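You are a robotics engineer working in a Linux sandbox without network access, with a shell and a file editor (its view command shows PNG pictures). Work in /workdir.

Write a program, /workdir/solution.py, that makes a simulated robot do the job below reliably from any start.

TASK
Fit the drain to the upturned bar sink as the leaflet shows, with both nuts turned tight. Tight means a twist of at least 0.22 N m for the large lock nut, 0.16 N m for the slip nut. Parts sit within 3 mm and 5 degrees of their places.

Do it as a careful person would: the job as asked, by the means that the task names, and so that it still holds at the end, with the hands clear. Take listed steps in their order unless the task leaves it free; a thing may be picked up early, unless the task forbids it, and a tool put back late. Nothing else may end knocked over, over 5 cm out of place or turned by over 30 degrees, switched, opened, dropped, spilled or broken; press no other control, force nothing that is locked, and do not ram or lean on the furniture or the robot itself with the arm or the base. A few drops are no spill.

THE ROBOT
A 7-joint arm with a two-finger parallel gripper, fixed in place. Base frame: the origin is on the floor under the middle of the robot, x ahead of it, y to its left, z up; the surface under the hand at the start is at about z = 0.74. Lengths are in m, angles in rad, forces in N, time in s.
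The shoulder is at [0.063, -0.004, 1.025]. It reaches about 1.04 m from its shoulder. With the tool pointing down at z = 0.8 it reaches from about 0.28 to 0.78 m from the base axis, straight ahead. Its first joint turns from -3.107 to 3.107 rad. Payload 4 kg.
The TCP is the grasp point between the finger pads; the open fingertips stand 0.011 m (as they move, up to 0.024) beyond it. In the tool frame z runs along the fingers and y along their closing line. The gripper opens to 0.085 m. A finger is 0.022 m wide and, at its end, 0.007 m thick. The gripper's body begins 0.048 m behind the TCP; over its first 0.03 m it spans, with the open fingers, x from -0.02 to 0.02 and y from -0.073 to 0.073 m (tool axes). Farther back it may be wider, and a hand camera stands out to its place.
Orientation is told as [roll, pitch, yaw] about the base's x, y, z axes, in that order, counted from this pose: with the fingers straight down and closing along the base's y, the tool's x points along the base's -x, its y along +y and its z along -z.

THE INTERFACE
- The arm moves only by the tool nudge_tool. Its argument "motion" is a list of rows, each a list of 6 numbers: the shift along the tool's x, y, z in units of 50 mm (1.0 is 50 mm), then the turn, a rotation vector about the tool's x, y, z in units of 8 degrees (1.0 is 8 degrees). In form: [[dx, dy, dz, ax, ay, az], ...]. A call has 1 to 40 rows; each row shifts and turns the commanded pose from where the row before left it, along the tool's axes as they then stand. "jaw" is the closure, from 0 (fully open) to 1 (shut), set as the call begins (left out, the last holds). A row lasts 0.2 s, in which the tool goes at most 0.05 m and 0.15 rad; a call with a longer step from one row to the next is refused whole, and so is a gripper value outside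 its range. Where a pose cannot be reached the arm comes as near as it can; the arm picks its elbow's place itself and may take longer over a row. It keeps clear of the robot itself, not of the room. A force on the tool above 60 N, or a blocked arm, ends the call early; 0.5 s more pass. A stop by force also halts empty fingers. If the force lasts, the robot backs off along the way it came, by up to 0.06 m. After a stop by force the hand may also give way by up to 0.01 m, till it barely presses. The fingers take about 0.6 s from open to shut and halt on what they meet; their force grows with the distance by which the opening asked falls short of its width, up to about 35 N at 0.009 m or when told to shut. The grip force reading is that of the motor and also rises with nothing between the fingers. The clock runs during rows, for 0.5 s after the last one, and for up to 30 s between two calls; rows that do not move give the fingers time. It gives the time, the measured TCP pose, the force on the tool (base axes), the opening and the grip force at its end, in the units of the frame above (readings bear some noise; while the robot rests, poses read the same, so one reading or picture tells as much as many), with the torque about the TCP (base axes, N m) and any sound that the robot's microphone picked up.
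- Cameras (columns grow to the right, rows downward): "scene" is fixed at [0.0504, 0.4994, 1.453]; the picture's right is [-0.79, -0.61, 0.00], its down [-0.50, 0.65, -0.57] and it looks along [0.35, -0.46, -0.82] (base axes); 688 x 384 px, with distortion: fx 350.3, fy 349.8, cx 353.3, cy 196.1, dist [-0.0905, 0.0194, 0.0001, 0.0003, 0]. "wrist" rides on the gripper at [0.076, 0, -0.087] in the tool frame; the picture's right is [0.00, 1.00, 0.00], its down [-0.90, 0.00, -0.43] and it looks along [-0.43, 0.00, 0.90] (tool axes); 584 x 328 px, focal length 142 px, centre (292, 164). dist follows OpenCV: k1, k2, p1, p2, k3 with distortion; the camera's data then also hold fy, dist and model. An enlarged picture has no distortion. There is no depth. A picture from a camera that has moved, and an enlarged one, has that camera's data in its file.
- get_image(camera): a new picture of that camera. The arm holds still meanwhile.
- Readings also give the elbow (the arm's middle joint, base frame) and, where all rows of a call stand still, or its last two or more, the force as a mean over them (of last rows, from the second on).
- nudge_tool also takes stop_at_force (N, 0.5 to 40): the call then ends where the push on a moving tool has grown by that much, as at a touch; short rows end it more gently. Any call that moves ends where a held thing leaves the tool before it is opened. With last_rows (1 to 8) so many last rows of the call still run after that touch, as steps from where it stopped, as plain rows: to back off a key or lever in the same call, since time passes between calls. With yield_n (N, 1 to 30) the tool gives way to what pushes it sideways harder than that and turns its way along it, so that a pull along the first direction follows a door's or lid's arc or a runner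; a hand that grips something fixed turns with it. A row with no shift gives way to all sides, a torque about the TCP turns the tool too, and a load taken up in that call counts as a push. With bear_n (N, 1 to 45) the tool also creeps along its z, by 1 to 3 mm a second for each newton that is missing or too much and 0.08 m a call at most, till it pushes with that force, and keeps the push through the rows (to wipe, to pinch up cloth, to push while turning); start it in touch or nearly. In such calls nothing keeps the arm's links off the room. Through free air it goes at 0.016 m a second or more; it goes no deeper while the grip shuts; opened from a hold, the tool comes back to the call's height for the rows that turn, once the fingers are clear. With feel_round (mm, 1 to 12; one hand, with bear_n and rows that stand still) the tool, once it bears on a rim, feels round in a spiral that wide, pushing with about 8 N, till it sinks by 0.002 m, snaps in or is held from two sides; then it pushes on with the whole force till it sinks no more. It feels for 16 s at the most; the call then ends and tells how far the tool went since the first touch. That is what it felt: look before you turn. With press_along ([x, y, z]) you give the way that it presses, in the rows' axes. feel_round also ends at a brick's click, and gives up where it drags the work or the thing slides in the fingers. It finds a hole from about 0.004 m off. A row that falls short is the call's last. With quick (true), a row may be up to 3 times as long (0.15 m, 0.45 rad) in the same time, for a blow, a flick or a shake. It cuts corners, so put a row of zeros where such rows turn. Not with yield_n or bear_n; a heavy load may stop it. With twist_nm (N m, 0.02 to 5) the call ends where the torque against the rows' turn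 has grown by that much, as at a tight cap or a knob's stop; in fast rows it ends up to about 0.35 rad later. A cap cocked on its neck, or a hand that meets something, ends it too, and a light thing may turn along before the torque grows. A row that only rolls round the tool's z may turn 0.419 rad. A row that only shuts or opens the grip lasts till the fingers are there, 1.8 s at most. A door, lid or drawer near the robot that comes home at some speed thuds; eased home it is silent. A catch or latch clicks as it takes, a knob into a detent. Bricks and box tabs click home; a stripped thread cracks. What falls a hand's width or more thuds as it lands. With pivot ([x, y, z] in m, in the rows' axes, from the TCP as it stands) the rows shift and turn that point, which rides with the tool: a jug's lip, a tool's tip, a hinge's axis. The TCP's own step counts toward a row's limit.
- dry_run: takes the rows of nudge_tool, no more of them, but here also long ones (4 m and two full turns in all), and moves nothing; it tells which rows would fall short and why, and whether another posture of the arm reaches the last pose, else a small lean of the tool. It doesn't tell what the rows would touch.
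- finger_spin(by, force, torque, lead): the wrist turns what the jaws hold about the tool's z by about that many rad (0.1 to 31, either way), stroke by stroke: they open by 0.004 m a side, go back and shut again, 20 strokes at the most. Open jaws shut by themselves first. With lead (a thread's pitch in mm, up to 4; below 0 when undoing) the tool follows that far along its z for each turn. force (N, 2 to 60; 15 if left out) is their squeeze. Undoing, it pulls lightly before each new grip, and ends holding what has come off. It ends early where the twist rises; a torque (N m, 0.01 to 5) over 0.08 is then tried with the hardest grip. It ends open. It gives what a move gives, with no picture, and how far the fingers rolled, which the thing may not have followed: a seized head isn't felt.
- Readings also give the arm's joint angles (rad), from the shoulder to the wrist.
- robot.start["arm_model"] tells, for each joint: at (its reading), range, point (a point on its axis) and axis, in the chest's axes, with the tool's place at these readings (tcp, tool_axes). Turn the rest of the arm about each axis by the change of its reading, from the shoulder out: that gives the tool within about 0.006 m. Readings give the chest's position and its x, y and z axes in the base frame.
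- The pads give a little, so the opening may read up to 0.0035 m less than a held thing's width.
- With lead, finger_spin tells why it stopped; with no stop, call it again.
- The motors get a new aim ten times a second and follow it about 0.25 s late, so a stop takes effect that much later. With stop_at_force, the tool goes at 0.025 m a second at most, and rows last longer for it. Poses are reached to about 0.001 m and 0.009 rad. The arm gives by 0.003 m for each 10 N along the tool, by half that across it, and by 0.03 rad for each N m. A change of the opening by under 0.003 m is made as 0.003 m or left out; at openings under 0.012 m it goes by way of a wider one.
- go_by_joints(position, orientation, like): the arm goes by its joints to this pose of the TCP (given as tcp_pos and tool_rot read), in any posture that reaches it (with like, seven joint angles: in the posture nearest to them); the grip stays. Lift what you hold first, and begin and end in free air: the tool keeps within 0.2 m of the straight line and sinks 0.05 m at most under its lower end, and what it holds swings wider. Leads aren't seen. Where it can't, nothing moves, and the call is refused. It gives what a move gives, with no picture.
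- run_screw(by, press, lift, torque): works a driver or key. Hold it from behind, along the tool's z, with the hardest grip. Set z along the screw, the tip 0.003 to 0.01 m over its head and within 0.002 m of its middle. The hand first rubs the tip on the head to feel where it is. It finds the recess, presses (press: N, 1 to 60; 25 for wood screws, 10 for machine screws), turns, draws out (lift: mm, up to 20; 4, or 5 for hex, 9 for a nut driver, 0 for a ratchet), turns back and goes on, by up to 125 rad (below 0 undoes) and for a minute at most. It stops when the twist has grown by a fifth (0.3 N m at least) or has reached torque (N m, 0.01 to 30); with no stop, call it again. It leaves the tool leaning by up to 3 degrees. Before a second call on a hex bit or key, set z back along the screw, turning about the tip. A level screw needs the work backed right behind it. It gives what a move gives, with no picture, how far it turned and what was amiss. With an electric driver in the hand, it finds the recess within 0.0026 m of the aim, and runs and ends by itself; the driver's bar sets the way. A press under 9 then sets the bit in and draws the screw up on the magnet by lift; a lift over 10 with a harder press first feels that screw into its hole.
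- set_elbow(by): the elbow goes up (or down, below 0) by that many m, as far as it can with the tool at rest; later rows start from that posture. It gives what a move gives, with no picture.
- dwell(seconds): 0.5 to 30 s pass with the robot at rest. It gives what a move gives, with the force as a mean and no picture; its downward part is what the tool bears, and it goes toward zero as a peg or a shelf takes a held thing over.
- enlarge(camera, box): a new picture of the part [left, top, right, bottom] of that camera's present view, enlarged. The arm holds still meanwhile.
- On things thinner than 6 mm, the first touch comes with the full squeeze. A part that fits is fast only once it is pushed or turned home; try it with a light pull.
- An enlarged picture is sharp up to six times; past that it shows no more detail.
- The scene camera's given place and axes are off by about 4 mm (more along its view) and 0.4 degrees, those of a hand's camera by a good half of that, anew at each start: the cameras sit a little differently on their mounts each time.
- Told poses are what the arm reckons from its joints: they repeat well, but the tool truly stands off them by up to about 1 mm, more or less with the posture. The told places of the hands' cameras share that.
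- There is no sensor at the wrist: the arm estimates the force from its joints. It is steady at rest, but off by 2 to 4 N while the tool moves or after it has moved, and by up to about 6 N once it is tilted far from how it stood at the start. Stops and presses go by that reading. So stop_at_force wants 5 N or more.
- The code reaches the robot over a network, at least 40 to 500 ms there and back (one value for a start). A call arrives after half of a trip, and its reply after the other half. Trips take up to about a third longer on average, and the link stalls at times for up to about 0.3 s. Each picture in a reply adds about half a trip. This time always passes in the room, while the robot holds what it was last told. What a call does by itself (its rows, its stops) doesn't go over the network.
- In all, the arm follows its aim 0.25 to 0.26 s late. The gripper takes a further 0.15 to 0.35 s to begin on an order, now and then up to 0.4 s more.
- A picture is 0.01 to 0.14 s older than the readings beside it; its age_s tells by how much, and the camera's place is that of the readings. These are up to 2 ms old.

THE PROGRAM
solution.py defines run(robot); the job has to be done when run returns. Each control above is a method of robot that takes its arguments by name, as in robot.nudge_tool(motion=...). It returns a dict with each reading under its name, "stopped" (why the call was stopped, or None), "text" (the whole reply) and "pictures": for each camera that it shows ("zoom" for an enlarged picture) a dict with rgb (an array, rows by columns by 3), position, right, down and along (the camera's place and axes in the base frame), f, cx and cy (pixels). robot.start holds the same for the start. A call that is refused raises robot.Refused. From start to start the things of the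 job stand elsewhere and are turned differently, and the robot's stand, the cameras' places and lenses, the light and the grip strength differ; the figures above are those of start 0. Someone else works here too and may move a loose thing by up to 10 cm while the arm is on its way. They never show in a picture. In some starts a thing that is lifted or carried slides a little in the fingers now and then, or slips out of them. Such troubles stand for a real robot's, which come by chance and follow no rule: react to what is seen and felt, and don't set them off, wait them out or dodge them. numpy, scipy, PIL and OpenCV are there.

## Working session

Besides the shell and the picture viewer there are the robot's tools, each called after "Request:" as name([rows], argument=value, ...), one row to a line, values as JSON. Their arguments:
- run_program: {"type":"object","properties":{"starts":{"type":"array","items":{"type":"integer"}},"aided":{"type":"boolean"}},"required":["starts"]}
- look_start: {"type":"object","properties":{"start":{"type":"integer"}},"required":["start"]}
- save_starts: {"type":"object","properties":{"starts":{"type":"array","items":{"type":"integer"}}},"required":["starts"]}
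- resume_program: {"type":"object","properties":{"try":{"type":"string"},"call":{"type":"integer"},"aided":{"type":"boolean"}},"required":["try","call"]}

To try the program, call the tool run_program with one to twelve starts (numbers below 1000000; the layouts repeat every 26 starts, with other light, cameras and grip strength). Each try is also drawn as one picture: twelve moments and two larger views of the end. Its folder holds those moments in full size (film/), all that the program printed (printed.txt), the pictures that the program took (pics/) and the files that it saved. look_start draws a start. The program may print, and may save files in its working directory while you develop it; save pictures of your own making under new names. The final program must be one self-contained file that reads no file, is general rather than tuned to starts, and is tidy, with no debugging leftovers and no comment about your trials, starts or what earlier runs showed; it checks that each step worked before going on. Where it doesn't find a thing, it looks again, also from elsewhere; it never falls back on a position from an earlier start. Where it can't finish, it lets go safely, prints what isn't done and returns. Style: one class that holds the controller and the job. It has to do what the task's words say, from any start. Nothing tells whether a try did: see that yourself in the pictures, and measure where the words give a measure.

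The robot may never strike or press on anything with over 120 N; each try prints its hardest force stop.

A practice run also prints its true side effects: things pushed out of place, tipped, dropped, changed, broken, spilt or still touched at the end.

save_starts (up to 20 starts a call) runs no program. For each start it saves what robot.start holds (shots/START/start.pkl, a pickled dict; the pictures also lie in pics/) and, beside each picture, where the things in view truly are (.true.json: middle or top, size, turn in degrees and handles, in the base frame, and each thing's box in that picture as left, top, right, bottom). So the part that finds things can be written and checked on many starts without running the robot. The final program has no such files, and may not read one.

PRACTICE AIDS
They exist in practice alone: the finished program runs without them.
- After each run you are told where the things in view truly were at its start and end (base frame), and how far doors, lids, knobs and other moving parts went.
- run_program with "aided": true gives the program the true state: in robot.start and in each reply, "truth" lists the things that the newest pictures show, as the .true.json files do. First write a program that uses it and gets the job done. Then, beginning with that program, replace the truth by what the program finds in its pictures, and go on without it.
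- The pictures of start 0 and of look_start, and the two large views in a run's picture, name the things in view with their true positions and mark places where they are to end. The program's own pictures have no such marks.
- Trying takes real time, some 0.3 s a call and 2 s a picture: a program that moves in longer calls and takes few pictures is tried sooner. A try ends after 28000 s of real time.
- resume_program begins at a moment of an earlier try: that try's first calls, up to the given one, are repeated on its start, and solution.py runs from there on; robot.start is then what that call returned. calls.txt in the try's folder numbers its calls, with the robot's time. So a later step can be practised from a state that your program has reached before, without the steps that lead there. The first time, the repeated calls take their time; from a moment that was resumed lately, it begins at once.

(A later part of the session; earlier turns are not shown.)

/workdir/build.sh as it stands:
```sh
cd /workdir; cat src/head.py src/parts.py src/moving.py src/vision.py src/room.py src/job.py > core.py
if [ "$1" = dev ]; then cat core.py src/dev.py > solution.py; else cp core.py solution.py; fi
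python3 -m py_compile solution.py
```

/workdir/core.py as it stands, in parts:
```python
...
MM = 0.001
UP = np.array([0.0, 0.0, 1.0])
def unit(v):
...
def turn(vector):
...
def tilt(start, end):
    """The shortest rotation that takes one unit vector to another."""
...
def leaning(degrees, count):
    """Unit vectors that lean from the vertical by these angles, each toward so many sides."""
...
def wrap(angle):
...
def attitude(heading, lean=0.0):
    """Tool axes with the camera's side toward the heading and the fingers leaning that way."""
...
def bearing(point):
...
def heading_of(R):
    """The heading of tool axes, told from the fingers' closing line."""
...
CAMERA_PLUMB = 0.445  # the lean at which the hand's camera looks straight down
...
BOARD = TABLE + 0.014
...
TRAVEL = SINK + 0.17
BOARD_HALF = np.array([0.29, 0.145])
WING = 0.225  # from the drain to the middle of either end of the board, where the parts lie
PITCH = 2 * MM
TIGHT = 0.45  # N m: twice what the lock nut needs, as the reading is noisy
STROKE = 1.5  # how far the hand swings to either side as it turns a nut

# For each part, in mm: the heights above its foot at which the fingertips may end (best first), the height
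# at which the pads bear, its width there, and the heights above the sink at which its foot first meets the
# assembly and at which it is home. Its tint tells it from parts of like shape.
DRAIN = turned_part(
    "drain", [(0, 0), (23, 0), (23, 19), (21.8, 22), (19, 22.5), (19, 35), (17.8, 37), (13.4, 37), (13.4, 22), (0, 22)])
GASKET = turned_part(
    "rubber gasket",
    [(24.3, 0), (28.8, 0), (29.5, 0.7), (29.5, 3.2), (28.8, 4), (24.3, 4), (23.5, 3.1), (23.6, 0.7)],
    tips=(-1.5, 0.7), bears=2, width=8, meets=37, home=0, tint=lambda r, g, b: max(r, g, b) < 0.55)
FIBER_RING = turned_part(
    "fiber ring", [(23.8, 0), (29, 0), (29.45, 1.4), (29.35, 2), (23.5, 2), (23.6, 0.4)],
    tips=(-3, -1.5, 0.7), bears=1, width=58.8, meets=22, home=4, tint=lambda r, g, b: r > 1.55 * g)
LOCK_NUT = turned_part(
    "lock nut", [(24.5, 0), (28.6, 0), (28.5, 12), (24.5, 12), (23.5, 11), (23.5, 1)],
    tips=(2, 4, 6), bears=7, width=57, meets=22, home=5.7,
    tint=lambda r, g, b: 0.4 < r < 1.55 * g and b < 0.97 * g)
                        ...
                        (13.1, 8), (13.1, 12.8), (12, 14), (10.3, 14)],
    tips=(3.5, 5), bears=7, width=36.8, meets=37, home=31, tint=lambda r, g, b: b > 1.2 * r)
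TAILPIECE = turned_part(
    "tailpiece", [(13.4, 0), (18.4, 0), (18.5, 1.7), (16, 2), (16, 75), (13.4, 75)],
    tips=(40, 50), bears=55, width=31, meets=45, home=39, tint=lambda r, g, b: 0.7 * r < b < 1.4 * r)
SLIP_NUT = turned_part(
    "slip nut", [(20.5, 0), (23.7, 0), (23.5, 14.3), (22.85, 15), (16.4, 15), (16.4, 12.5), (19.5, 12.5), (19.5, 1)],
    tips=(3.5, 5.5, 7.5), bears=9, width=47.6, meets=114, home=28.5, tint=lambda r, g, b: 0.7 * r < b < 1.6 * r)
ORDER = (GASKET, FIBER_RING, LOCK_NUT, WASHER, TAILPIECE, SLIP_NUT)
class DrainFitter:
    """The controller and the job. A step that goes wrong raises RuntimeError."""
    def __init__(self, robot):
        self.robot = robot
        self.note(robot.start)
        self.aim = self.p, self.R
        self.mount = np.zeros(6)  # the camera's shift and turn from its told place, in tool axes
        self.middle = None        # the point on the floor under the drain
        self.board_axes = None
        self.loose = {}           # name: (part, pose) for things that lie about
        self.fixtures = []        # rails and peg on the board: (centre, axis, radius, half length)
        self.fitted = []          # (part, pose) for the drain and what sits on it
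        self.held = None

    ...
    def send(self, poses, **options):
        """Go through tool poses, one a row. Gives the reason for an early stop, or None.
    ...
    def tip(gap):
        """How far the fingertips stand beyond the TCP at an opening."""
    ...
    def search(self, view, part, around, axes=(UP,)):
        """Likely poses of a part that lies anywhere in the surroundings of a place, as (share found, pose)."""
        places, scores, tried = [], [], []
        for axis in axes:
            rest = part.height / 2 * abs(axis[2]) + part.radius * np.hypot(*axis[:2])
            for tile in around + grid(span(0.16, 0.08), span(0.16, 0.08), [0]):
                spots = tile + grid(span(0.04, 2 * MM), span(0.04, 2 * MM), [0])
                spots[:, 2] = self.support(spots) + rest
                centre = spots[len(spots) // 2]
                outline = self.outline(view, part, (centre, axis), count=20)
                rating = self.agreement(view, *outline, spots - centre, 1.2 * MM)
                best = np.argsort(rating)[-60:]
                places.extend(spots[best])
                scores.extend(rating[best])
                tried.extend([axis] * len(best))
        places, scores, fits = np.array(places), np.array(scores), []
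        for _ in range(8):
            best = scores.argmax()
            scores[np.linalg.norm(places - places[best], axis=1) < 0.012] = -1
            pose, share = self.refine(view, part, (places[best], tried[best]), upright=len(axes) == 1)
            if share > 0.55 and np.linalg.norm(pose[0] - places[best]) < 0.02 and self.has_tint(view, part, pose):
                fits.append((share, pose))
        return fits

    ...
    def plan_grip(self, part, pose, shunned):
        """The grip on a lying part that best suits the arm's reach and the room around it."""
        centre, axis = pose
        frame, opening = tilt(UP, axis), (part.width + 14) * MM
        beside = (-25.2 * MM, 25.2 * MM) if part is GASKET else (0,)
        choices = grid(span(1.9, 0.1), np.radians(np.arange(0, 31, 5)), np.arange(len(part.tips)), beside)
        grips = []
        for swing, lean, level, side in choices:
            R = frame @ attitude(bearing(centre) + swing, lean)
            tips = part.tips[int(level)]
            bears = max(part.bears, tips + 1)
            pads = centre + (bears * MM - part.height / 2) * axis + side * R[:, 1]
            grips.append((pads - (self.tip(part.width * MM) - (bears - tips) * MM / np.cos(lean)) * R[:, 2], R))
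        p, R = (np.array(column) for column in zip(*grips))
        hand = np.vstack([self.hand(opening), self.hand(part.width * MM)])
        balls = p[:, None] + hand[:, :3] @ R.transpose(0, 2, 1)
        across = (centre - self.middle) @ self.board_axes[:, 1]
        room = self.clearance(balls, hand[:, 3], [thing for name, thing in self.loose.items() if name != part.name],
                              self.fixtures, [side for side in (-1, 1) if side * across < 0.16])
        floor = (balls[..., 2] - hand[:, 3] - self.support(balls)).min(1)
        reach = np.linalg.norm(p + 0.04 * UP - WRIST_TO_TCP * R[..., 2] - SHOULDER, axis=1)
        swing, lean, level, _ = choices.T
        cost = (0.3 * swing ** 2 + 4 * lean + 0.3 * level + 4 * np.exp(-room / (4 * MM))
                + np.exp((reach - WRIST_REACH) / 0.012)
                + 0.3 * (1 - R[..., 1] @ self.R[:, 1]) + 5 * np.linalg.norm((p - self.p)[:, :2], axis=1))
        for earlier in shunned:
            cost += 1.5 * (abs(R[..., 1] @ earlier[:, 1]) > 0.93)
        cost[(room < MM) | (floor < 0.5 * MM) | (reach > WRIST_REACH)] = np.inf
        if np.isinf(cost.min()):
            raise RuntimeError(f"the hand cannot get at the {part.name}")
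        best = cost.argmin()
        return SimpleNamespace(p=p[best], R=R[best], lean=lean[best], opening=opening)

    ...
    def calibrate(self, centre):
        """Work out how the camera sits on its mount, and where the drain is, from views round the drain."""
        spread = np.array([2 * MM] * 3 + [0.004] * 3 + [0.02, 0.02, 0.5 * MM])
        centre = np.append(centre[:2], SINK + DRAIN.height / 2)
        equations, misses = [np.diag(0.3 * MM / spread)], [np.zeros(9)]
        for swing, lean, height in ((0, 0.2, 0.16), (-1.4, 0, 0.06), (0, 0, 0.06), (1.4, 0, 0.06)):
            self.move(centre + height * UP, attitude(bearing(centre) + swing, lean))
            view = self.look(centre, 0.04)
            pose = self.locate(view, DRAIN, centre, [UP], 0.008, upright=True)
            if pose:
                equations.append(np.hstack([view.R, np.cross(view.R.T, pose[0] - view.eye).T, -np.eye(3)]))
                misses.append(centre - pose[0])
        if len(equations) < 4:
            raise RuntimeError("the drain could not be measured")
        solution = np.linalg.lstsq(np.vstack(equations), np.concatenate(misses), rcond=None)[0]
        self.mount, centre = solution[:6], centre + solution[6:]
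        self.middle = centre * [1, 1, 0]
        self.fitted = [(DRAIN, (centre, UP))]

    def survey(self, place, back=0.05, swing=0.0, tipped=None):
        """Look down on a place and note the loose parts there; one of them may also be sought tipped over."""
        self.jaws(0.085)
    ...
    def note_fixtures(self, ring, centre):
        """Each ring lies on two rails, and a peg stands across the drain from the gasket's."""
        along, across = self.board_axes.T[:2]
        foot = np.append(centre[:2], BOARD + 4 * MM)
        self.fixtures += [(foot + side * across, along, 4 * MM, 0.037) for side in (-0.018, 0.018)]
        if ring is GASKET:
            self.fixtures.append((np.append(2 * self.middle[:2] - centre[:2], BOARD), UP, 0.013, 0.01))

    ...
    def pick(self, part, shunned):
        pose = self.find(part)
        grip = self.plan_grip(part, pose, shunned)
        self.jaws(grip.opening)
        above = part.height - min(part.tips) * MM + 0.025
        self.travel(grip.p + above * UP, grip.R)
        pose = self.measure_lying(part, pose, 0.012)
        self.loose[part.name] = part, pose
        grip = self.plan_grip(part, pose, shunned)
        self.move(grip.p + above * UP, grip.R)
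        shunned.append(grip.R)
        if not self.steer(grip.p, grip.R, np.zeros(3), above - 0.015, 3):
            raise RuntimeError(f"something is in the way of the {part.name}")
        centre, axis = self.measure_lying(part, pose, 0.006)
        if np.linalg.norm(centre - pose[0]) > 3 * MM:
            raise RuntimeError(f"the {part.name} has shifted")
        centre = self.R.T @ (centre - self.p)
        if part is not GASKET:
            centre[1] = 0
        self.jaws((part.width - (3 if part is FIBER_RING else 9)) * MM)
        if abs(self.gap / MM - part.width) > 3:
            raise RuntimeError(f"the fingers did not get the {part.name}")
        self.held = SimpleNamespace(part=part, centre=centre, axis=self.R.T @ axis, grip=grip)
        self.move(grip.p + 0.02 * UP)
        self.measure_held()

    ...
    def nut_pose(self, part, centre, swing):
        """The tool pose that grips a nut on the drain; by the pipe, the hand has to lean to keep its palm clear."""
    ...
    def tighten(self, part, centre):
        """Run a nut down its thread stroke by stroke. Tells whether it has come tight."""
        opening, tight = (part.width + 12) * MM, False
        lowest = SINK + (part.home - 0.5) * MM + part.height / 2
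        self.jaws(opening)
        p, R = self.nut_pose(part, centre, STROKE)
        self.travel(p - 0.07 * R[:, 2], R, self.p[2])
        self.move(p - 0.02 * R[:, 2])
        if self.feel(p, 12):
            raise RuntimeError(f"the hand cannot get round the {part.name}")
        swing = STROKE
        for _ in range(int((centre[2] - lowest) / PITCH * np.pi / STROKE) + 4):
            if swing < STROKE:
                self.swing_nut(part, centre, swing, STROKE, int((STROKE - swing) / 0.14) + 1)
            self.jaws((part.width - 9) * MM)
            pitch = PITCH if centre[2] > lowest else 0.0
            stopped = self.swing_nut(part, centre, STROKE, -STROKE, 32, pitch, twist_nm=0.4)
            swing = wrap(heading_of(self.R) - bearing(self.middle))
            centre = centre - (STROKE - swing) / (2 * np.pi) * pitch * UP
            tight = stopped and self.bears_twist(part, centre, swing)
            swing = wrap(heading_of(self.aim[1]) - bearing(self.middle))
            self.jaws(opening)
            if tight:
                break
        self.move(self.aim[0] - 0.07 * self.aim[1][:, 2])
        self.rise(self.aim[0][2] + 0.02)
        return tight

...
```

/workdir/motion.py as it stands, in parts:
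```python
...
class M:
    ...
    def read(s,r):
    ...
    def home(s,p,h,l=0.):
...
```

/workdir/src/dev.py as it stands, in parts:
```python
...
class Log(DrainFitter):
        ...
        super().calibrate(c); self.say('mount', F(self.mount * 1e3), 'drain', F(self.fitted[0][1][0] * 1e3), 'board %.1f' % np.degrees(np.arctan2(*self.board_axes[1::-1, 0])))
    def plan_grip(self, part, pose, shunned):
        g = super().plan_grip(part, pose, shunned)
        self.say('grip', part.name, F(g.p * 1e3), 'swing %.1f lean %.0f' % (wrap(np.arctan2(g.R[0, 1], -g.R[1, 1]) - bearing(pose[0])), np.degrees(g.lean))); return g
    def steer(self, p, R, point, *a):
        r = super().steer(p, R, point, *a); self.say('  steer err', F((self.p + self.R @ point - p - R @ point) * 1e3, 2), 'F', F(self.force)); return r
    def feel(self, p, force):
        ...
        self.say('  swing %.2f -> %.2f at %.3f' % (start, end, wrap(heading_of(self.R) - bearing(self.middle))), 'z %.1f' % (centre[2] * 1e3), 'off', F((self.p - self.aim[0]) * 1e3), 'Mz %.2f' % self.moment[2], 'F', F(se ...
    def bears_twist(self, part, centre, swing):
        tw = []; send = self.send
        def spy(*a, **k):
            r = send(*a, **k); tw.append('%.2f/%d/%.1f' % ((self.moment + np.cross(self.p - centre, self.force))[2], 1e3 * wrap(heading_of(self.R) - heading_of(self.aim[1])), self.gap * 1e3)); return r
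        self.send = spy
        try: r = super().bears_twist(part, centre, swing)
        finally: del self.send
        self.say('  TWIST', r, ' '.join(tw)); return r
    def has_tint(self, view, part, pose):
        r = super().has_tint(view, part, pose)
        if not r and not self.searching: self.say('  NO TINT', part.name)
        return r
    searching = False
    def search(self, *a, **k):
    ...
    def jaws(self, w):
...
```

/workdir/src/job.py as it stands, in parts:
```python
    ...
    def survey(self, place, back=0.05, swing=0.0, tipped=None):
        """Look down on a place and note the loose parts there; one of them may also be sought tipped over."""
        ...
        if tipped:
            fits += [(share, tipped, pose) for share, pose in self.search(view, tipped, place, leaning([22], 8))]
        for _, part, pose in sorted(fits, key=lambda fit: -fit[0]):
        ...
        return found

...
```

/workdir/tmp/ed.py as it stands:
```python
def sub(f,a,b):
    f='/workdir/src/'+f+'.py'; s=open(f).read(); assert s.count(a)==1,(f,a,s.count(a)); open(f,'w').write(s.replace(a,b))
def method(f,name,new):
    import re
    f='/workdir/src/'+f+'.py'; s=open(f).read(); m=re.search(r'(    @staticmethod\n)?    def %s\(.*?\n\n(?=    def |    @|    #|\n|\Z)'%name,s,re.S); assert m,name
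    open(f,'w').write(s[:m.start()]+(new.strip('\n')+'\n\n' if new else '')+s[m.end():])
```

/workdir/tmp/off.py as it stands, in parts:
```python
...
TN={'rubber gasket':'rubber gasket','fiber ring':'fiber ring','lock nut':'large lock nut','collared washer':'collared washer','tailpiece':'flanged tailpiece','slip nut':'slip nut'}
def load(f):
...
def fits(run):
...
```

View /workdir/tmp/a.png

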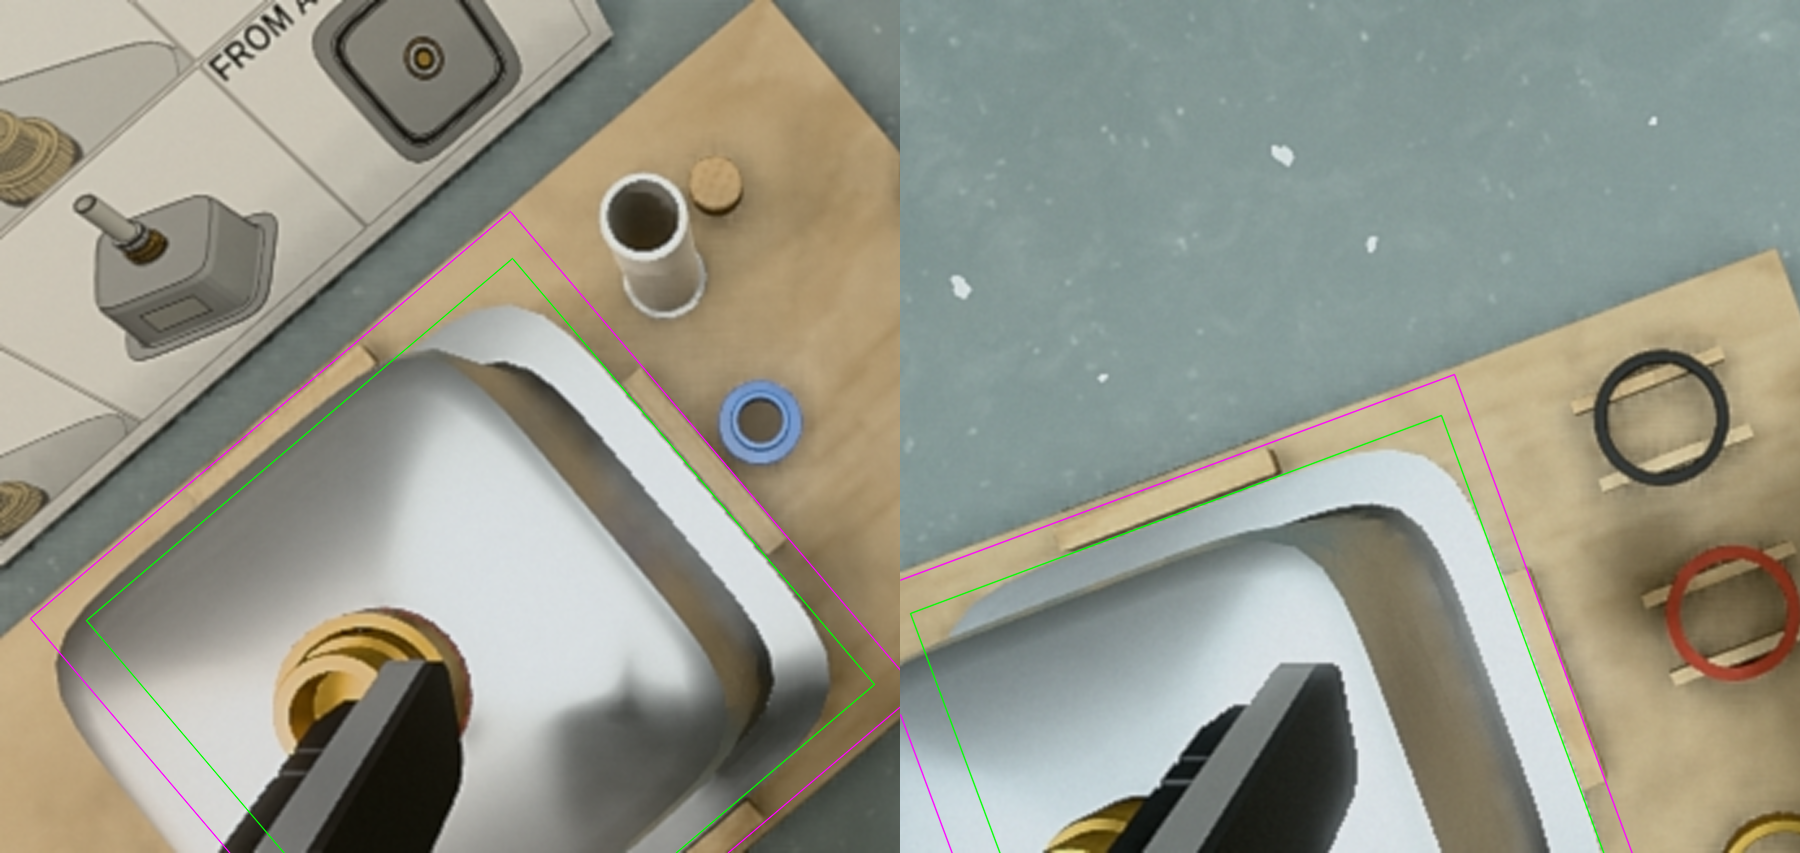

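```bash
cd /workdir && cat > tmp/p.py <<'E'
exec(open('/workdir/tmp/ed.py').read())
sub('parts','tips=(-1.5, 0.7), bears=2, width=8, meets','tips=(-4, -2, 0.7), bears=2, width=8, squeeze=2, meets')
sub('parts','width=58.8, meets','width=58.8, squeeze=3, meets')
sub('parts','width=57, meets','width=57, squeeze=9, meets')
sub('parts','width=36.8, meets','width=36.8, squeeze=9, meets')
sub('parts','width=31, meets','width=31, squeeze=9, meets')
sub('parts','width=47.6, meets','width=47.6, squeeze=9, meets')
sub('parts','''# at which the pads bear, its width there, and the heights above the sink at which its foot first meets the
# assembly and at which it is home. Its tint tells it from parts of like shape.''','''# at which the pads bear, its width there, how much narrower the jaws are asked to go, and the heights above
# the sink at which its foot first meets the assembly and at which it is home. Its tint tells it from parts
# of like shape.''')
sub('parts','BOARD_HALF =','RAIL = 8 * MM\nBOARD_HALF =')
sub('parts','TIGHT = 0.45  # N m: twice what the lock nut needs, as the reading is noisy','TIGHT = 0.45  # N m: twice what the lock nut needs, as the reading is noisy\nWIND_UP = 0.018  # rad: the arm gives by that much under such a twist')
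sub('job','(part.width - (3 if part is FIBER_RING else 9)) * MM','(part.width - part.squeeze) * MM')
sub('job','self.jaws((part.width - 9) * MM)','self.jaws((part.width - part.squeeze) * MM)')
method('job','bears_twist','''
    def bears_twist(self, part, centre, swing):
        """Turn a gripped nut on in small steps. Tells whether it twice running holds the hand back hard enough."""
        held_back = 0
        for step in np.arange(swing - 0.025, max(swing - 0.6, -STROKE - 0.25), -0.025):
            self.send([self.nut_pose(part, centre, step)] * 2)
            twist = (self.moment + np.cross(self.p - centre, self.force))[2]
            lag = wrap(heading_of(self.R) - heading_of(self.aim[1]))
            held_back = held_back + 1 if twist > TIGHT and lag > WIND_UP else 0
            if held_back == 2:
                return True
        return False
''')
sub('job','''        self.fitted = [(DRAIN, (centre, UP))]
''','''        self.fitted = [(DRAIN, (centre, UP))]
        for out in np.vstack([self.board_axes.T[:2], -self.board_axes.T[:2]]):
            self.fixtures.append((self.middle + 0.132 * out + (BOARD + 5 * MM) * UP, np.cross(UP, out), 7 * MM, 0.052))
''')
sub('moving',"# rails and peg on the board","# blocks, rails and peg on the board") if False else None
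sub('parts',"# rails and peg on the board","# blocks, rails and peg on the board")
sub('job','''foot = np.append(centre[:2], BOARD + 4 * MM)
        self.fixtures += [(foot + side * across, along, 4 * MM, 0.037)''','''foot = np.append(centre[:2], BOARD + RAIL / 2)
        self.fixtures += [(foot + side * across, along, RAIL / 2, 0.037)''')
sub('vision','''            rest = part.height / 2 * abs(axis[2]) + part.radius * np.hypot(*axis[:2])
''','''            rest = part.height / 2 * abs(axis[2]) + part.radius * np.hypot(*axis[:2])
            rest += RAIL if part in (GASKET, FIBER_RING) else 0
''')
sub('vision','''                fits.append((share, pose))
''','''                sight = pose[0] - view.eye
                fits.append((share, (view.eye + sight * (places[best][2] - view.eye[2]) / sight[2], pose[1])))
''')
sub('room','''    def plan_grip(self, part, pose, shunned):
        """The grip on a lying part that best suits the arm's reach and the room around it."""
        centre, axis = pose
        frame, opening = tilt(UP, axis), (part.width + 14) * MM
''','''    def plan_grip(self, part, pose, shunned, spare=14):
        """The grip on a lying part that best suits the arm's reach and the room around it."""
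        centre, axis = pose
        frame, opening = tilt(UP, axis), (part.width + spare) * MM
''')
sub('room','''        if np.isinf(cost.min()):
''','''        if np.isinf(cost.min()):
            if spare > 6:
                return self.plan_grip(part, pose, shunned, 6)
''')
sub('room','cost += 1.5 *','cost += 0.5 *')
sub('room','0.3 * level','0.5 * level')
s=open('/workdir/src/dev.py').read()
s=s.replace("def plan_grip(self, part, pose, shunned):\n        g = super().plan_grip(part, pose, shunned)","def plan_grip(self, part, pose, *a):\n        g = super().plan_grip(part, pose, *a)")
s=s.replace("'swing %.1f lean %.0f' % (","'open %.0f swing %.1f lean %.0f' % (g.opening * 1e3, ")
open('/workdir/src/dev.py','w').write(s)
E
python3 tmp/p.py; ./build.sh dev; cat > tmp/plan.py <<'E'
from off import *
import re
L={};cur=None
for line in open('/workdir/tmp/layouts.txt'):
    if line[0]!=' ': cur=L.setdefault(int(line.split()[0]),{})
    else:
        m=re.match(r'\s+(.*?) \[(.*?)\] \[.*?\] (\S+)',line); cur[m[1]]=np.array(eval(m[2])),float(m[3])
for n,t in L.items():
    g,f=t['rubber gasket'][0],t['fiber ring'][0]; ang=np.radians(t['fiber ring'][1]); axes=turn(ang*UP)
    mid=(f+0.215*axes[:,0])*[1,1,0]
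    if 'upturned bar sink' in t: assert np.linalg.norm((mid-t['upturned bar sink'][0])[:2])<.003,(n,mid)
    o=DrainFitter.__new__(DrainFitter); o.middle,o.board_axes=mid,axes; o.fixtures=[]; o.fitted=[]
    for out in np.vstack([axes.T[:2],-axes.T[:2]]): o.fixtures.append((mid+0.132*out+(BOARD+5*MM)*UP,np.cross(UP,out),7*MM,0.052))
    o.loose={p.name:(p,(np.append(t[TN[p.name]][0][:2],BOARD+p.height/2+(RAIL if p in ORDER[:2] else 0)),UP)) for p in ORDER}
    o.note_fixtures(GASKET,g); o.note_fixtures(FIBER_RING,f); out=[]
    for p in ORDER:
        pose=o.loose[p.name][1]
        if n==14 and p is SLIP_NUT: pose=(np.array([.631,-.6,.757]),turn([np.radians(22),0,0])@UP)
        o.R=attitude(bearing(pose[0]),CAMERA_PLUMB); o.p=pose[0]-.05*unit(pose[0]*[1,1,0])
        try:
            gr=o.plan_grip(p,pose,[]); tips=(gr.p+gr.R[:,2]*o.tip(p.width*MM)-pose[0])@pose[1]+p.height/2
            out.append('%4.1f/%2d/%4.1f%s'%(wrap(heading_of(gr.R)-bearing(pose[0])),np.degrees(gr.lean)+.5,tips*1e3,'*' if gr.opening<(p.width+10)*MM else ' '))
        except RuntimeError: out.append('   NONE      ')
        del o.loose[p.name]
    print('%2d'%n,' '.join(out))
E
python3 tmp/plan.py
```

```text
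 0  0.3/10/-4.0  -1.2/ 0/-3.0  -0.5/ 0/ 2.0   0.3/ 0/ 3.5   0.0/ 0/40.0   0.0/ 0/ 3.5 
 1  0.1/ 0/-4.0  -1.5/ 0/-3.0  -0.7/ 0/ 2.0   0.0/ 0/ 3.5   0.1/25/40.0   0.0/15/ 3.5 
 2  0.2/ 5/-4.0  -1.4/ 0/-3.0   0.1/ 0/ 2.0   0.7/ 0/ 3.5   0.0/ 0/40.0   0.9/ 0/ 3.5 
 3  0.0/ 0/-4.0   1.5/ 0/-3.0   0.2/ 0/ 2.0  -0.2/ 0/ 3.5  -0.3/ 5/40.0   0.0/10/ 3.5 
 4  0.2/ 0/-4.0  -1.4/ 0/-3.0  -0.2/ 0/ 2.0  -0.1/ 0/ 3.5   0.0/25/40.0  -0.2/ 5/ 3.5 
 5  0.2/ 5/-4.0  -1.4/ 0/-3.0   0.0/ 0/ 2.0   0.1/ 0/ 3.5   0.4/ 0/40.0   0.0/ 5/ 3.5 
 6  0.0/ 0/-4.0   1.5/ 0/-3.0   0.2/ 0/ 2.0   0.0/ 0/ 3.5   0.0/15/40.0  -0.7/ 0/ 3.5 
 7  0.0/ 0/-4.0   1.5/ 0/-3.0   0.2/ 0/ 2.0  -0.5/ 0/ 3.5   0.0/10/40.0  -0.3/ 0/ 3.5 
 8  0.0/ 0/-4.0   1.5/ 0/-3.0  -0.7/ 5/ 2.0   0.0/ 0/ 3.5   0.0/25/40.0   0.0/ 5/ 3.5 
 9 -0.1/10/-4.0   1.4/ 0/-3.0   0.3/15/ 4.0  -0.6/ 0/ 3.5   0.0/15/40.0   0.4/ 0/ 3.5 
10  0.0/ 0/-4.0  -1.5/ 0/-3.0   0.5/ 0/ 2.0   0.5/ 0/ 3.5   0.0/ 0/40.0   0.0/15/ 3.5 
11 -0.1/10/-4.0   1.4/ 0/-3.0   0.2/ 0/ 2.0  -0.6/10/ 3.5  -0.2/ 5/40.0   0.0/ 0/ 3.5 
12  0.1/ 0/-4.0  -1.5/ 0/-3.0  -0.2/ 0/ 2.0   0.0/ 0/ 3.5   0.0/10/40.0   0.0/10/ 3.5 
13  0.1/ 0/-4.0  -1.5/ 0/-3.0   0.4/ 0/ 2.0   0.2/ 0/ 3.5   0.1/20/40.0   0.0/ 5/ 3.5 
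14  0.2/ 0/-4.0  -1.4/ 0/-3.0  -0.7/ 0/ 2.0  -0.6/ 5/ 3.5  -0.3/15/40.0     NONE      
15  0.0/ 0/-4.0   1.5/ 0/-3.0   0.2/ 0/ 2.0  -0.9/ 0/ 3.5   0.0/20/40.0   0.0/ 5/ 3.5 
16  0.4/10/-4.0  -1.1/ 0/-3.0   0.0/ 0/ 2.0   0.0/ 0/ 3.5   0.3/ 0/40.0   0.2/ 0/ 3.5 
17 -0.1/ 0/-4.0   1.4/ 0/-3.0   0.2/ 0/ 2.0  -0.1/ 0/ 3.5   0.0/20/40.0   0.0/ 0/ 3.5 
18  0.2/ 5/-4.0  -1.4/ 0/-3.0   0.0/ 0/ 2.0   0.0/ 0/ 3.5   0.1/ 0/40.0   0.0/ 0/ 3.5 
19 -0.3/10/-4.0   1.3/ 0/-3.0   0.6/ 0/ 2.0  -0.1/ 0/ 3.5   0.0/ 0/40.0   0.0/ 0/ 3.5 
20  0.0/ 0/-4.0   1.5/ 0/-3.0   0.8/ 0/ 2.0   0.0/ 0/ 3.5   0.0/20/40.0   0.2/ 5/ 3.5 
21 -0.1/10/-4.0   1.4/ 0/-3.0   0.5/ 0/ 2.0  -0.3/ 0/ 3.5   0.0/10/40.0   0.0/ 0/ 3.5 
22  0.0/ 0/-4.0   1.5/ 0/-3.0   0.2/ 0/ 2.0   0.0/ 0/ 3.5   0.0/15/40.0   0.0/ 5/ 3.5 
23  0.2/ 0/-4.0  -1.4/ 0/-3.0  -0.2/ 0/ 2.0  -0.3/ 0/ 3.5  -0.5/10/40.0   0.0/15/ 3.5 
24  0.0/ 0/-4.0   1.4/ 0/-3.0   0.0/ 0/ 2.0   0.0/ 0/ 3.5  -0.1/10/40.0   0.0/10/ 3.5 
25 -0.5/ 0/-4.0   1.1/ 0/-3.0   0.3/ 0/ 2.0  -0.9/ 0/ 3.5  -0.7/ 0/40.0   0.0/ 0/ 3.5 
```

```bash
cd /workdir && python3 - <<'E'
exec(open('/workdir/tmp/ed.py').read())
sub('room','np.arange(0, 31, 5)','np.arange(0, 51, 5)')
E
./build.sh dev; python3 tmp/plan.py | sed -n '15p'; cat > tmp/t.py <<'E'
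from off import *
ims=[]
for n in (18,181,187,193):
    o,w=load('runs/024_start40/v_%03d.pkl'%n); place=np.array([.603,-.5,0]); t=time.time()
    for axes in ((UP,),leaning([22],8)):
        r=o.search(w,SLIP_NUT,place,axes); print(n,len(axes),[('%.2f'%s,np.round(p[0]*1e3),np.round(p[1],2)) for s,p in r],time.time()-t)
E
python3 tmp/t.py; python3 -c "
import json
for t in json.load(open('/workdir/shots/14/pics/000_scene.true.json'))['things']: print(t)"
```

```text
14  0.2/ 0/-4.0  -1.4/ 0/-3.0  -0.7/ 0/ 2.0  -0.6/ 5/ 3.5  -0.3/15/40.0  -0.0/40/ 5.5 
18 1 [] 0.5512702465057373
18 8 [('0.77', array([ 631., -599.,  756.]), array([-0.01, -0.45,  0.89]))] 3.6668894290924072
181 1 [] 0.44119691848754883
181 8 [('0.65', array([ 631., -600.,  756.]), array([ 0.01, -0.46,  0.89]))] 3.1112754344940186
187 1 [] 0.4776444435119629
187 8 [('0.60', array([ 630., -600.,  756.]), array([-0.  , -0.46,  0.89]))] 3.0299301147460938
193 1 [] 0.4472050666809082
193 8 [('0.61', array([ 631., -600.,  756.]), array([-0.01, -0.46,  0.89]))] 3.2597272396087646
{'name': 'rubber gasket', 'centre': [0.515, -0.085, 0.764], 'size': [0.059, 0.059, 0.004], 'yaw': -90.0, 'tilt': 0, 'foot_top_z': [0.762, 0.766], 'box': [394, 183, 412, 199]}
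{'name': 'fiber ring', 'centre': [0.605, -0.085, 0.763], 'size': [0.059, 0.059, 0.002], 'yaw': -90.0, 'tilt': 0, 'foot_top_z': [0.762, 0.764], 'box': [421, 186, 438, 202]}
{'name': 'collared washer', 'centre': [0.602, -0.462, 0.761], 'size': [0.037, 0.037, 0.014], 'yaw': 92.0, 'tilt': 0, 'foot_top_z': [0.754, 0.768], 'box': [424, 308, 438, 323]}
{'name': 'flanged tailpiece', 'centre': [0.68, -0.472, 0.791], 'size': [0.037, 0.037, 0.075], 'yaw': -167.0, 'tilt': 0, 'foot_top_z': [0.754, 0.829], 'box': [452, 314, 478, 330]}
{'name': 'large lock nut', 'centre': [0.726, -0.116, 0.76], 'size': [0.058, 0.058, 0.012], 'yaw': -109.0, 'tilt': 0, 'foot_top_z': [0.754, 0.766], 'box': [456, 198, 475, 215]}
{'name': 'slip nut', 'centre': [0.631, -0.6, 0.757], 'size': [0.048, 0.048, 0.015], 'yaw': 145.0, 'tilt': 27, 'foot_top_z': [0.735, 0.779], 'box': [431, 364, 454, 387]}
```

```bash
cd /workdir && sed -i 's/leaning(\[22\], 8)/leaning([25], 8)/' src/job.py && ./build.sh dev && cat > tmp/sum.sh <<'E'
cd /workdir; for d in runs/$1_*; do echo "## $d"; grep -E 'PUT|BAD|TWIST|TINT|TEXT|STOP|moved [2-9]|moved [1-9][0-9]' $d/log.txt | grep -v 'PUT BACK None\|the torque grew' | sed 's/; the commanded pose[^[]*/ /; s/ on the tool changed by as much as was asked//; s/ {.*//; s/TWIST \(True\|False\) .* \([^ ]* [^ ]*\)$/TWIST \1 .. \2/' | cut -c1-150; done
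E
chmod +x tmp/sum.sh
```

```text
(no output)
```

Request:
run_program(starts=[66,68,53,54,56,60,61,62,63,67,71,77], aided=true)

```text
start 66: the program ran to its end; ended at 715 s after 379 calls; force stops 0; side effects: none; picture: runs/026_start66/film.png
truly, at the start (base frame, m): rubber gasket middle [0.515, -0.085, 0.764], turned -90.0 degrees; fiber ring middle [0.605, -0.085, 0.763], turned -90.0 degrees; collared washer middle [0.602, -0.462, 0.761], turned 92.0 degrees; flanged tailpiece middle [0.68, -0.472, 0.791], turned -167.0 degrees; large lock nut middle [0.726, -0.116, 0.76], turned -109.0 degrees; slip nut middle [0.63, -0.6, 0.757], turned 145.0 degrees; upturned bar sink middle [0.605, -0.3, 0.822], turned -90.0 degrees
truly, at the end (base frame, m): rubber gasket middle [0.603, -0.299, 0.856], turned -120.0 degrees; fiber ring middle [0.603, -0.299, 0.859], turned -31.0 degrees; flanged tailpiece middle [0.604, -0.3, 0.93], turned -141.0 degrees; large lock nut middle [0.604, -0.299, 0.866], turned -93.0 degrees; slip nut middle [0.604, -0.299, 0.89], turned 162.0 degrees; upturned bar sink middle [0.604, -0.299, 0.822], turned -91.0 degrees; sink drain board middle [0.605, -0.3, 0.752], turned -90.0 degrees; leaflet middle [0.877, -0.316, 0.873], turned -89.0 degrees
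The drain is fitted and both nuts are tight.

start 68: the program ran to its end; ended at 628 s after 310 calls; force stops 0; side effects: none; picture: runs/026_start68/film.png
truly, at the start (base frame, m): rubber gasket middle [0.368, -0.672, 0.764], turned 45.0 degrees; fiber ring middle [0.304, -0.608, 0.763], turned 45.0 degrees; collared washer middle [0.687, -0.282, 0.761], turned -180.0 degrees; flanged tailpiece middle [0.529, -0.274, 0.791], turned 138.0 degrees; large lock nut middle [0.235, -0.51, 0.76], turned 131.0 degrees; slip nut middle [0.592, -0.316, 0.761], turned 148.0 degrees; leaflet middle [0.272, -0.247, 0.873], turned 45.0 degrees
truly, at the end (base frame, m): rubber gasket middle [0.457, -0.456, 0.856], turned 42.0 degrees; fiber ring middle [0.456, -0.456, 0.859], turned 126.0 degrees; flanged tailpiece middle [0.457, -0.455, 0.93], turned 102.0 degrees; large lock nut middle [0.457, -0.456, 0.866], turned 147.0 degrees; slip nut middle [0.457, -0.456, 0.89], turned 116.0 degrees; upturned bar sink middle [0.457, -0.456, 0.822], turned 44.0 degrees; sink drain board middle [0.456, -0.456, 0.752], turned 45.0 degrees; leaflet middle [0.272, -0.247, 0.873], turned 45.0 degrees
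The drain is fitted and both nuts are tight.

start 53: the program ran to its end; ended at 716 s after 387 calls; force stops 0; side effects: none; picture: runs/026_start53/film.png
truly, at the start (base frame, m): rubber gasket middle [0.515, -0.035, 0.764], turned -90.0 degrees; fiber ring middle [0.605, -0.035, 0.763], turned -90.0 degrees; collared washer middle [0.518, -0.525, 0.761], turned 12.0 degrees; flanged tailpiece middle [0.748, -0.431, 0.791], turned 14.0 degrees; large lock nut middle [0.723, -0.057, 0.76], turned -29.0 degrees; slip nut middle [0.622, -0.526, 0.761], turned 36.0 degrees
truly, at the end (base frame, m): rubber gasket middle [0.604, -0.25, 0.856], turned -113.0 degrees; fiber ring middle [0.606, -0.25, 0.859], turned -27.0 degrees; flanged tailpiece middle [0.605, -0.249, 0.93], turned 17.0 degrees; large lock nut middle [0.605, -0.25, 0.866], turned -16.0 degrees; slip nut middle [0.605, -0.25, 0.89], turned 51.0 degrees; upturned bar sink middle [0.605, -0.25, 0.822], turned -91.0 degrees; sink drain board middle [0.605, -0.25, 0.752], turned -90.0 degrees; leaflet middle [0.88, -0.25, 0.873], turned -90.0 degrees
The drain is fitted and both nuts are tight.

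start 54: the program ran to its end; ended at 832 s after 348 calls; force stops 0; side effects: none; picture: runs/026_start54/film.png
truly, at the start (base frame, m): rubber gasket middle [0.735, -0.115, 0.764], turned 90.0 degrees; fiber ring middle [0.645, -0.115, 0.763], turned 90.0 degrees; collared washer middle [0.532, 0.374, 0.761], turned -94.0 degrees; flanged tailpiece middle [0.555, 0.315, 0.791], turned 90.0 degrees; large lock nut middle [0.53, -0.093, 0.76], turned 131.0 degrees; slip nut middle [0.643, 0.271, 0.761], turned 49.0 degrees; leaflet middle [0.371, 0.078, 0.873], turned 89.0 degrees; upturned bar sink middle [0.645, 0.1, 0.822], turned 90.0 degrees; sink drain board middle [0.645, 0.1, 0.752], turned 90.0 degrees
truly, at the end (base frame, m): rubber gasket middle [0.645, 0.1, 0.856], turned 98.0 degrees; fiber ring middle [0.645, 0.1, 0.859], turned -170.0 degrees; flanged tailpiece middle [0.645, 0.1, 0.93], turned 76.0 degrees; large lock nut middle [0.645, 0.1, 0.866], turned 137.0 degrees; slip nut middle [0.645, 0.1, 0.89], turned -18.0 degrees; upturned bar sink middle [0.645, 0.1, 0.822], turned 89.0 degrees; sink drain board middle [0.645, 0.1, 0.752], turned 90.0 degrees; leaflet middle [0.371, 0.078, 0.873], turned 89.0 degrees
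Trouble with the collared washer: the collared washer is no longer where it was.
The drain is fitted and both nuts are tight.

start 56: the program ran to its end; ended at 709 s after 342 calls; force stops 0; side effects: none; picture: runs/026_start56/film.png
truly, at the start (base frame, m): rubber gasket middle [0.515, -0.085, 0.764], turned -90.0 degrees; fiber ring middle [0.605, -0.085, 0.763], turned -90.0 degrees; collared washer middle [0.484, -0.478, 0.761], turned -28.0 degrees; flanged tailpiece middle [0.695, -0.515, 0.791], turned -90.0 degrees; large lock nut middle [0.695, -0.085, 0.76], turned -90.0 degrees; slip nut middle [0.591, -0.488, 0.761], turned -108.0 degrees
truly, at the end (base frame, m): rubber gasket middle [0.605, -0.3, 0.856], turned -121.0 degrees; fiber ring middle [0.605, -0.3, 0.859], turned -3.0 degrees; flanged tailpiece middle [0.605, -0.3, 0.93], turned -82.0 degrees; large lock nut middle [0.605, -0.3, 0.866], turned -105.0 degrees; slip nut middle [0.605, -0.3, 0.89], turned -82.0 degrees; upturned bar sink middle [0.605, -0.3, 0.822], turned -91.0 degrees; sink drain board middle [0.605, -0.3, 0.752], turned -90.0 degrees; leaflet middle [0.869, -0.3, 0.873], turned -89.0 degrees
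Trouble with the collared washer: the collared washer is no longer where it was.
The drain is fitted and both nuts are tight.

start 60: the program ran to its end; ended at 929 s after 462 calls; force stops 0; side effects: none; picture: runs/026_start60/film.png
truly, at the start (base frame, m): rubber gasket middle [0.565, 0.015, 0.764], turned -90.0 degrees; fiber ring middle [0.655, 0.015, 0.763], turned -90.0 degrees; collared washer middle [0.572, -0.436, 0.761], turned -153.0 degrees; flanged tailpiece middle [0.785, -0.378, 0.791], turned 139.0 degrees; large lock nut middle [0.777, -0.016, 0.76], turned -35.0 degrees; slip nut middle [0.655, -0.415, 0.761], turned -90.0 degrees
truly, at the end (base frame, m): rubber gasket middle [0.655, -0.201, 0.856], turned -112.0 degrees; fiber ring middle [0.655, -0.201, 0.859], turned 163.0 degrees; flanged tailpiece middle [0.655, -0.2, 0.93], turned 145.0 degrees; large lock nut middle [0.655, -0.201, 0.866], turned -18.0 degrees; slip nut middle [0.655, -0.201, 0.89], turned -73.0 degrees; upturned bar sink middle [0.655, -0.201, 0.822], turned -91.0 degrees; sink drain board middle [0.655, -0.201, 0.752], turned -90.0 degrees; leaflet middle [0.932, -0.208, 0.873], turned -91.0 degrees
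Trouble with the rubber gasket: stopped in row 3: the held thing left the tool; the commanded pose is now the measured one.
Trouble with the rubber gasket: stopped in row 3: the held thing left the tool; the commanded pose is now the measured one.
Trouble with the rubber gasket: stopped in row 3: the held thing left the tool; the commanded pose is now the measured one.
Trouble with the rubber gasket: stopped in row 3: the held thing left the tool; the commanded pose is now the measured one.
Trouble with the rubber gasket: stopped in row 3: the held thing left the tool; the commanded pose is now the measured one.
Trouble with the collared washer: the collared washer is no longer where it was.
The drain is fitted and both nuts are tight.

start 61: the program ran to its end; ended at 799 s after 352 calls; force stops 0; side effects: none; picture: runs/026_start61/film.png
truly, at the start (base frame, m): rubber gasket middle [0.515, 0.065, 0.764], turned -90.0 degrees; fiber ring middle [0.605, 0.065, 0.763], turned -90.0 degrees; collared washer middle [0.496, -0.316, 0.761], turned -52.0 degrees; flanged tailpiece middle [0.732, -0.36, 0.791], turned -115.0 degrees; large lock nut middle [0.74, 0.049, 0.76], turned 1.0 degrees; slip nut middle [0.652, -0.373, 0.761], turned 2.0 degrees; upturned bar sink middle [0.605, -0.15, 0.822], turned -90.0 degrees
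truly, at the end (base frame, m): rubber gasket middle [0.605, -0.15, 0.856], turned -107.0 degrees; fiber ring middle [0.605, -0.151, 0.859], turned 166.0 degrees; flanged tailpiece middle [0.605, -0.15, 0.93], turned -101.0 degrees; large lock nut middle [0.605, -0.15, 0.866], turned -58.0 degrees; slip nut middle [0.605, -0.15, 0.89], turned -2.0 degrees; upturned bar sink middle [0.605, -0.15, 0.822], turned -91.0 degrees; sink drain board middle [0.605, -0.15, 0.752], turned -90.0 degrees; leaflet middle [0.881, -0.174, 0.873], turned -90.0 degrees
Trouble with the lock nut: the lock nut is no longer where it was.
The drain is fitted and both nuts are tight.

start 62: the program ran to its end; ended at 868 s after 450 calls; force stops 0; side effects: none; picture: runs/026_start62/film.png
truly, at the start (base frame, m): rubber gasket middle [0.735, -0.015, 0.764], turned 90.0 degrees; fiber ring middle [0.645, -0.015, 0.763], turned 90.0 degrees; collared washer middle [0.552, 0.472, 0.761], turned 107.0 degrees; flanged tailpiece middle [0.555, 0.415, 0.791], turned 90.0 degrees; large lock nut middle [0.569, 0.017, 0.76], turned -176.0 degrees; slip nut middle [0.712, 0.413, 0.761], turned 84.0 degrees; leaflet middle [0.368, 0.212, 0.873], turned 90.0 degrees
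truly, at the end (base frame, m): rubber gasket middle [0.645, 0.201, 0.856], turned 110.0 degrees; fiber ring middle [0.645, 0.2, 0.859], turned -165.0 degrees; flanged tailpiece middle [0.645, 0.2, 0.93], turned 71.0 degrees; large lock nut middle [0.645, 0.2, 0.866], turned -100.0 degrees; slip nut middle [0.645, 0.2, 0.89], turned 140.0 degrees; upturned bar sink middle [0.645, 0.2, 0.822], turned 89.0 degrees; sink drain board middle [0.645, 0.2, 0.752], turned 90.0 degrees; leaflet middle [0.368, 0.212, 0.873], turned 90.0 degrees
Trouble with the rubber gasket: stopped in row 3: the held thing left the tool; the commanded pose is now the measured one.
Trouble with the lock nut: stopped in row 8: the held thing left the tool; the commanded pose is now the measured one.
Trouble with the slip nut: the slip nut is no longer where it was.
Trouble with the slip nut: stopped in row 7: the held thing left the tool; the commanded pose is now the measured one.
Trouble with the slip nut: stopped in row 7: the held thing left the tool; the commanded pose is now the measured one.
The drain is fitted and both nuts are tight.

start 63: the program ran to its end; ended at 838 s after 421 calls; force stops 0; side effects: none; picture: runs/026_start63/film.png
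truly, at the start (base frame, m): rubber gasket middle [0.515, 0.065, 0.764], turned -90.0 degrees; fiber ring middle [0.605, 0.065, 0.763], turned -90.0 degrees; collared washer middle [0.691, -0.405, 0.761], turned 73.0 degrees; flanged tailpiece middle [0.694, -0.323, 0.791], turned 60.0 degrees; large lock nut middle [0.695, 0.065, 0.76], turned -90.0 degrees; slip nut middle [0.591, -0.408, 0.761], turned 115.0 degrees; upturned bar sink middle [0.605, -0.15, 0.822], turned -90.0 degrees; sink drain board middle [0.605, -0.15, 0.752], turned -90.0 degrees
truly, at the end (base frame, m): rubber gasket middle [0.605, -0.15, 0.856], turned -108.0 degrees; fiber ring middle [0.605, -0.15, 0.859], turned 166.0 degrees; flanged tailpiece middle [0.605, -0.15, 0.93], turned 79.0 degrees; large lock nut middle [0.605, -0.15, 0.866], turned -131.0 degrees; slip nut middle [0.605, -0.15, 0.89], turned 139.0 degrees; upturned bar sink middle [0.605, -0.15, 0.822], turned -91.0 degrees; sink drain board middle [0.605, -0.15, 0.752], turned -90.0 degrees; leaflet middle [0.884, -0.201, 0.873], turned -91.0 degrees
Trouble with the rubber gasket: the rubber gasket is not seen in the fingers.
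The drain is fitted and both nuts are tight.

start 67: the program ran to its end; ended at 783 s after 387 calls; force stops 0; side effects: none; picture: runs/026_start67/film.png
truly, at the start (base frame, m): rubber gasket middle [0.565, 0.015, 0.764], turned -90.0 degrees; fiber ring middle [0.655, 0.015, 0.763], turned -90.0 degrees; collared washer middle [0.591, -0.362, 0.761], turned 84.0 degrees; flanged tailpiece middle [0.745, -0.415, 0.791], turned -90.0 degrees; large lock nut middle [0.745, 0.015, 0.76], turned -90.0 degrees; slip nut middle [0.596, -0.487, 0.761], turned 54.0 degrees
truly, at the end (base frame, m): rubber gasket middle [0.655, -0.2, 0.856], turned -114.0 degrees; fiber ring middle [0.655, -0.2, 0.859], turned 163.0 degrees; flanged tailpiece middle [0.655, -0.2, 0.93], turned -77.0 degrees; large lock nut middle [0.655, -0.2, 0.866], turned -137.0 degrees; slip nut middle [0.655, -0.2, 0.89], turned 79.0 degrees; upturned bar sink middle [0.655, -0.2, 0.822], turned -91.0 degrees; sink drain board middle [0.655, -0.2, 0.752], turned -90.0 degrees; leaflet middle [0.924, -0.297, 0.873], turned -93.0 degrees
The drain is fitted and both nuts are tight.

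start 71: the program ran to its end; ended at 894 s after 405 calls; force stops 0; side effects: none; picture: runs/026_start71/film.png
truly, at the start (base frame, m): rubber gasket middle [0.515, 0.165, 0.764], turned -90.0 degrees; fiber ring middle [0.605, 0.165, 0.763], turned -90.0 degrees; collared washer middle [0.648, -0.329, 0.761], turned 180.0 degrees; flanged tailpiece middle [0.628, -0.245, 0.791], turned 32.0 degrees; large lock nut middle [0.728, 0.167, 0.76], turned 63.0 degrees; slip nut middle [0.52, -0.336, 0.761], turned -107.0 degrees; upturned bar sink middle [0.605, -0.05, 0.822], turned -90.0 degrees
truly, at the end (base frame, m): rubber gasket middle [0.605, -0.051, 0.856], turned -93.0 degrees; fiber ring middle [0.605, -0.051, 0.859], turned 173.0 degrees; flanged tailpiece middle [0.605, -0.051, 0.93], turned 46.0 degrees; large lock nut middle [0.605, -0.05, 0.866], turned 3.0 degrees; slip nut middle [0.605, -0.05, 0.89], turned -81.0 degrees; upturned bar sink middle [0.605, -0.05, 0.822], turned -91.0 degrees; sink drain board middle [0.605, -0.05, 0.752], turned -90.0 degrees; leaflet middle [0.882, -0.09, 0.873], turned -90.0 degrees
The rubber gasket is not in its place.
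Trouble with the slip nut: the hand cannot get at the slip nut.
The drain is fitted and both nuts are tight.

start 77: the program ran to its end; ended at 690 s after 345 calls; force stops 0; side effects: none; picture: runs/026_start77/film.png
truly, at the start (base frame, m): rubber gasket middle [0.515, 0.265, 0.764], turned -90.0 degrees; fiber ring middle [0.605, 0.265, 0.763], turned -90.0 degrees; collared washer middle [0.519, -0.114, 0.761], turned 3.0 degrees; flanged tailpiece middle [0.663, -0.118, 0.791], turned -92.0 degrees; large lock nut middle [0.708, 0.237, 0.76], turned 102.0 degrees; slip nut middle [0.59, -0.187, 0.761], turned 35.0 degrees; upturned bar sink middle [0.605, 0.05, 0.822], turned -90.0 degrees
truly, at the end (base frame, m): rubber gasket middle [0.605, 0.049, 0.856], turned -85.0 degrees; fiber ring middle [0.606, 0.049, 0.859], turned -175.0 degrees; flanged tailpiece middle [0.605, 0.049, 0.93], turned -30.0 degrees; large lock nut middle [0.605, 0.049, 0.866], turned 66.0 degrees; slip nut middle [0.605, 0.049, 0.89], turned 58.0 degrees; upturned bar sink middle [0.605, 0.049, 0.822], turned -91.0 degrees; sink drain board middle [0.605, 0.05, 0.752], turned -90.0 degrees; leaflet middle [0.88, 0.076, 0.873], turned -92.0 degrees
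The drain is fitted and both nuts are tight.
```

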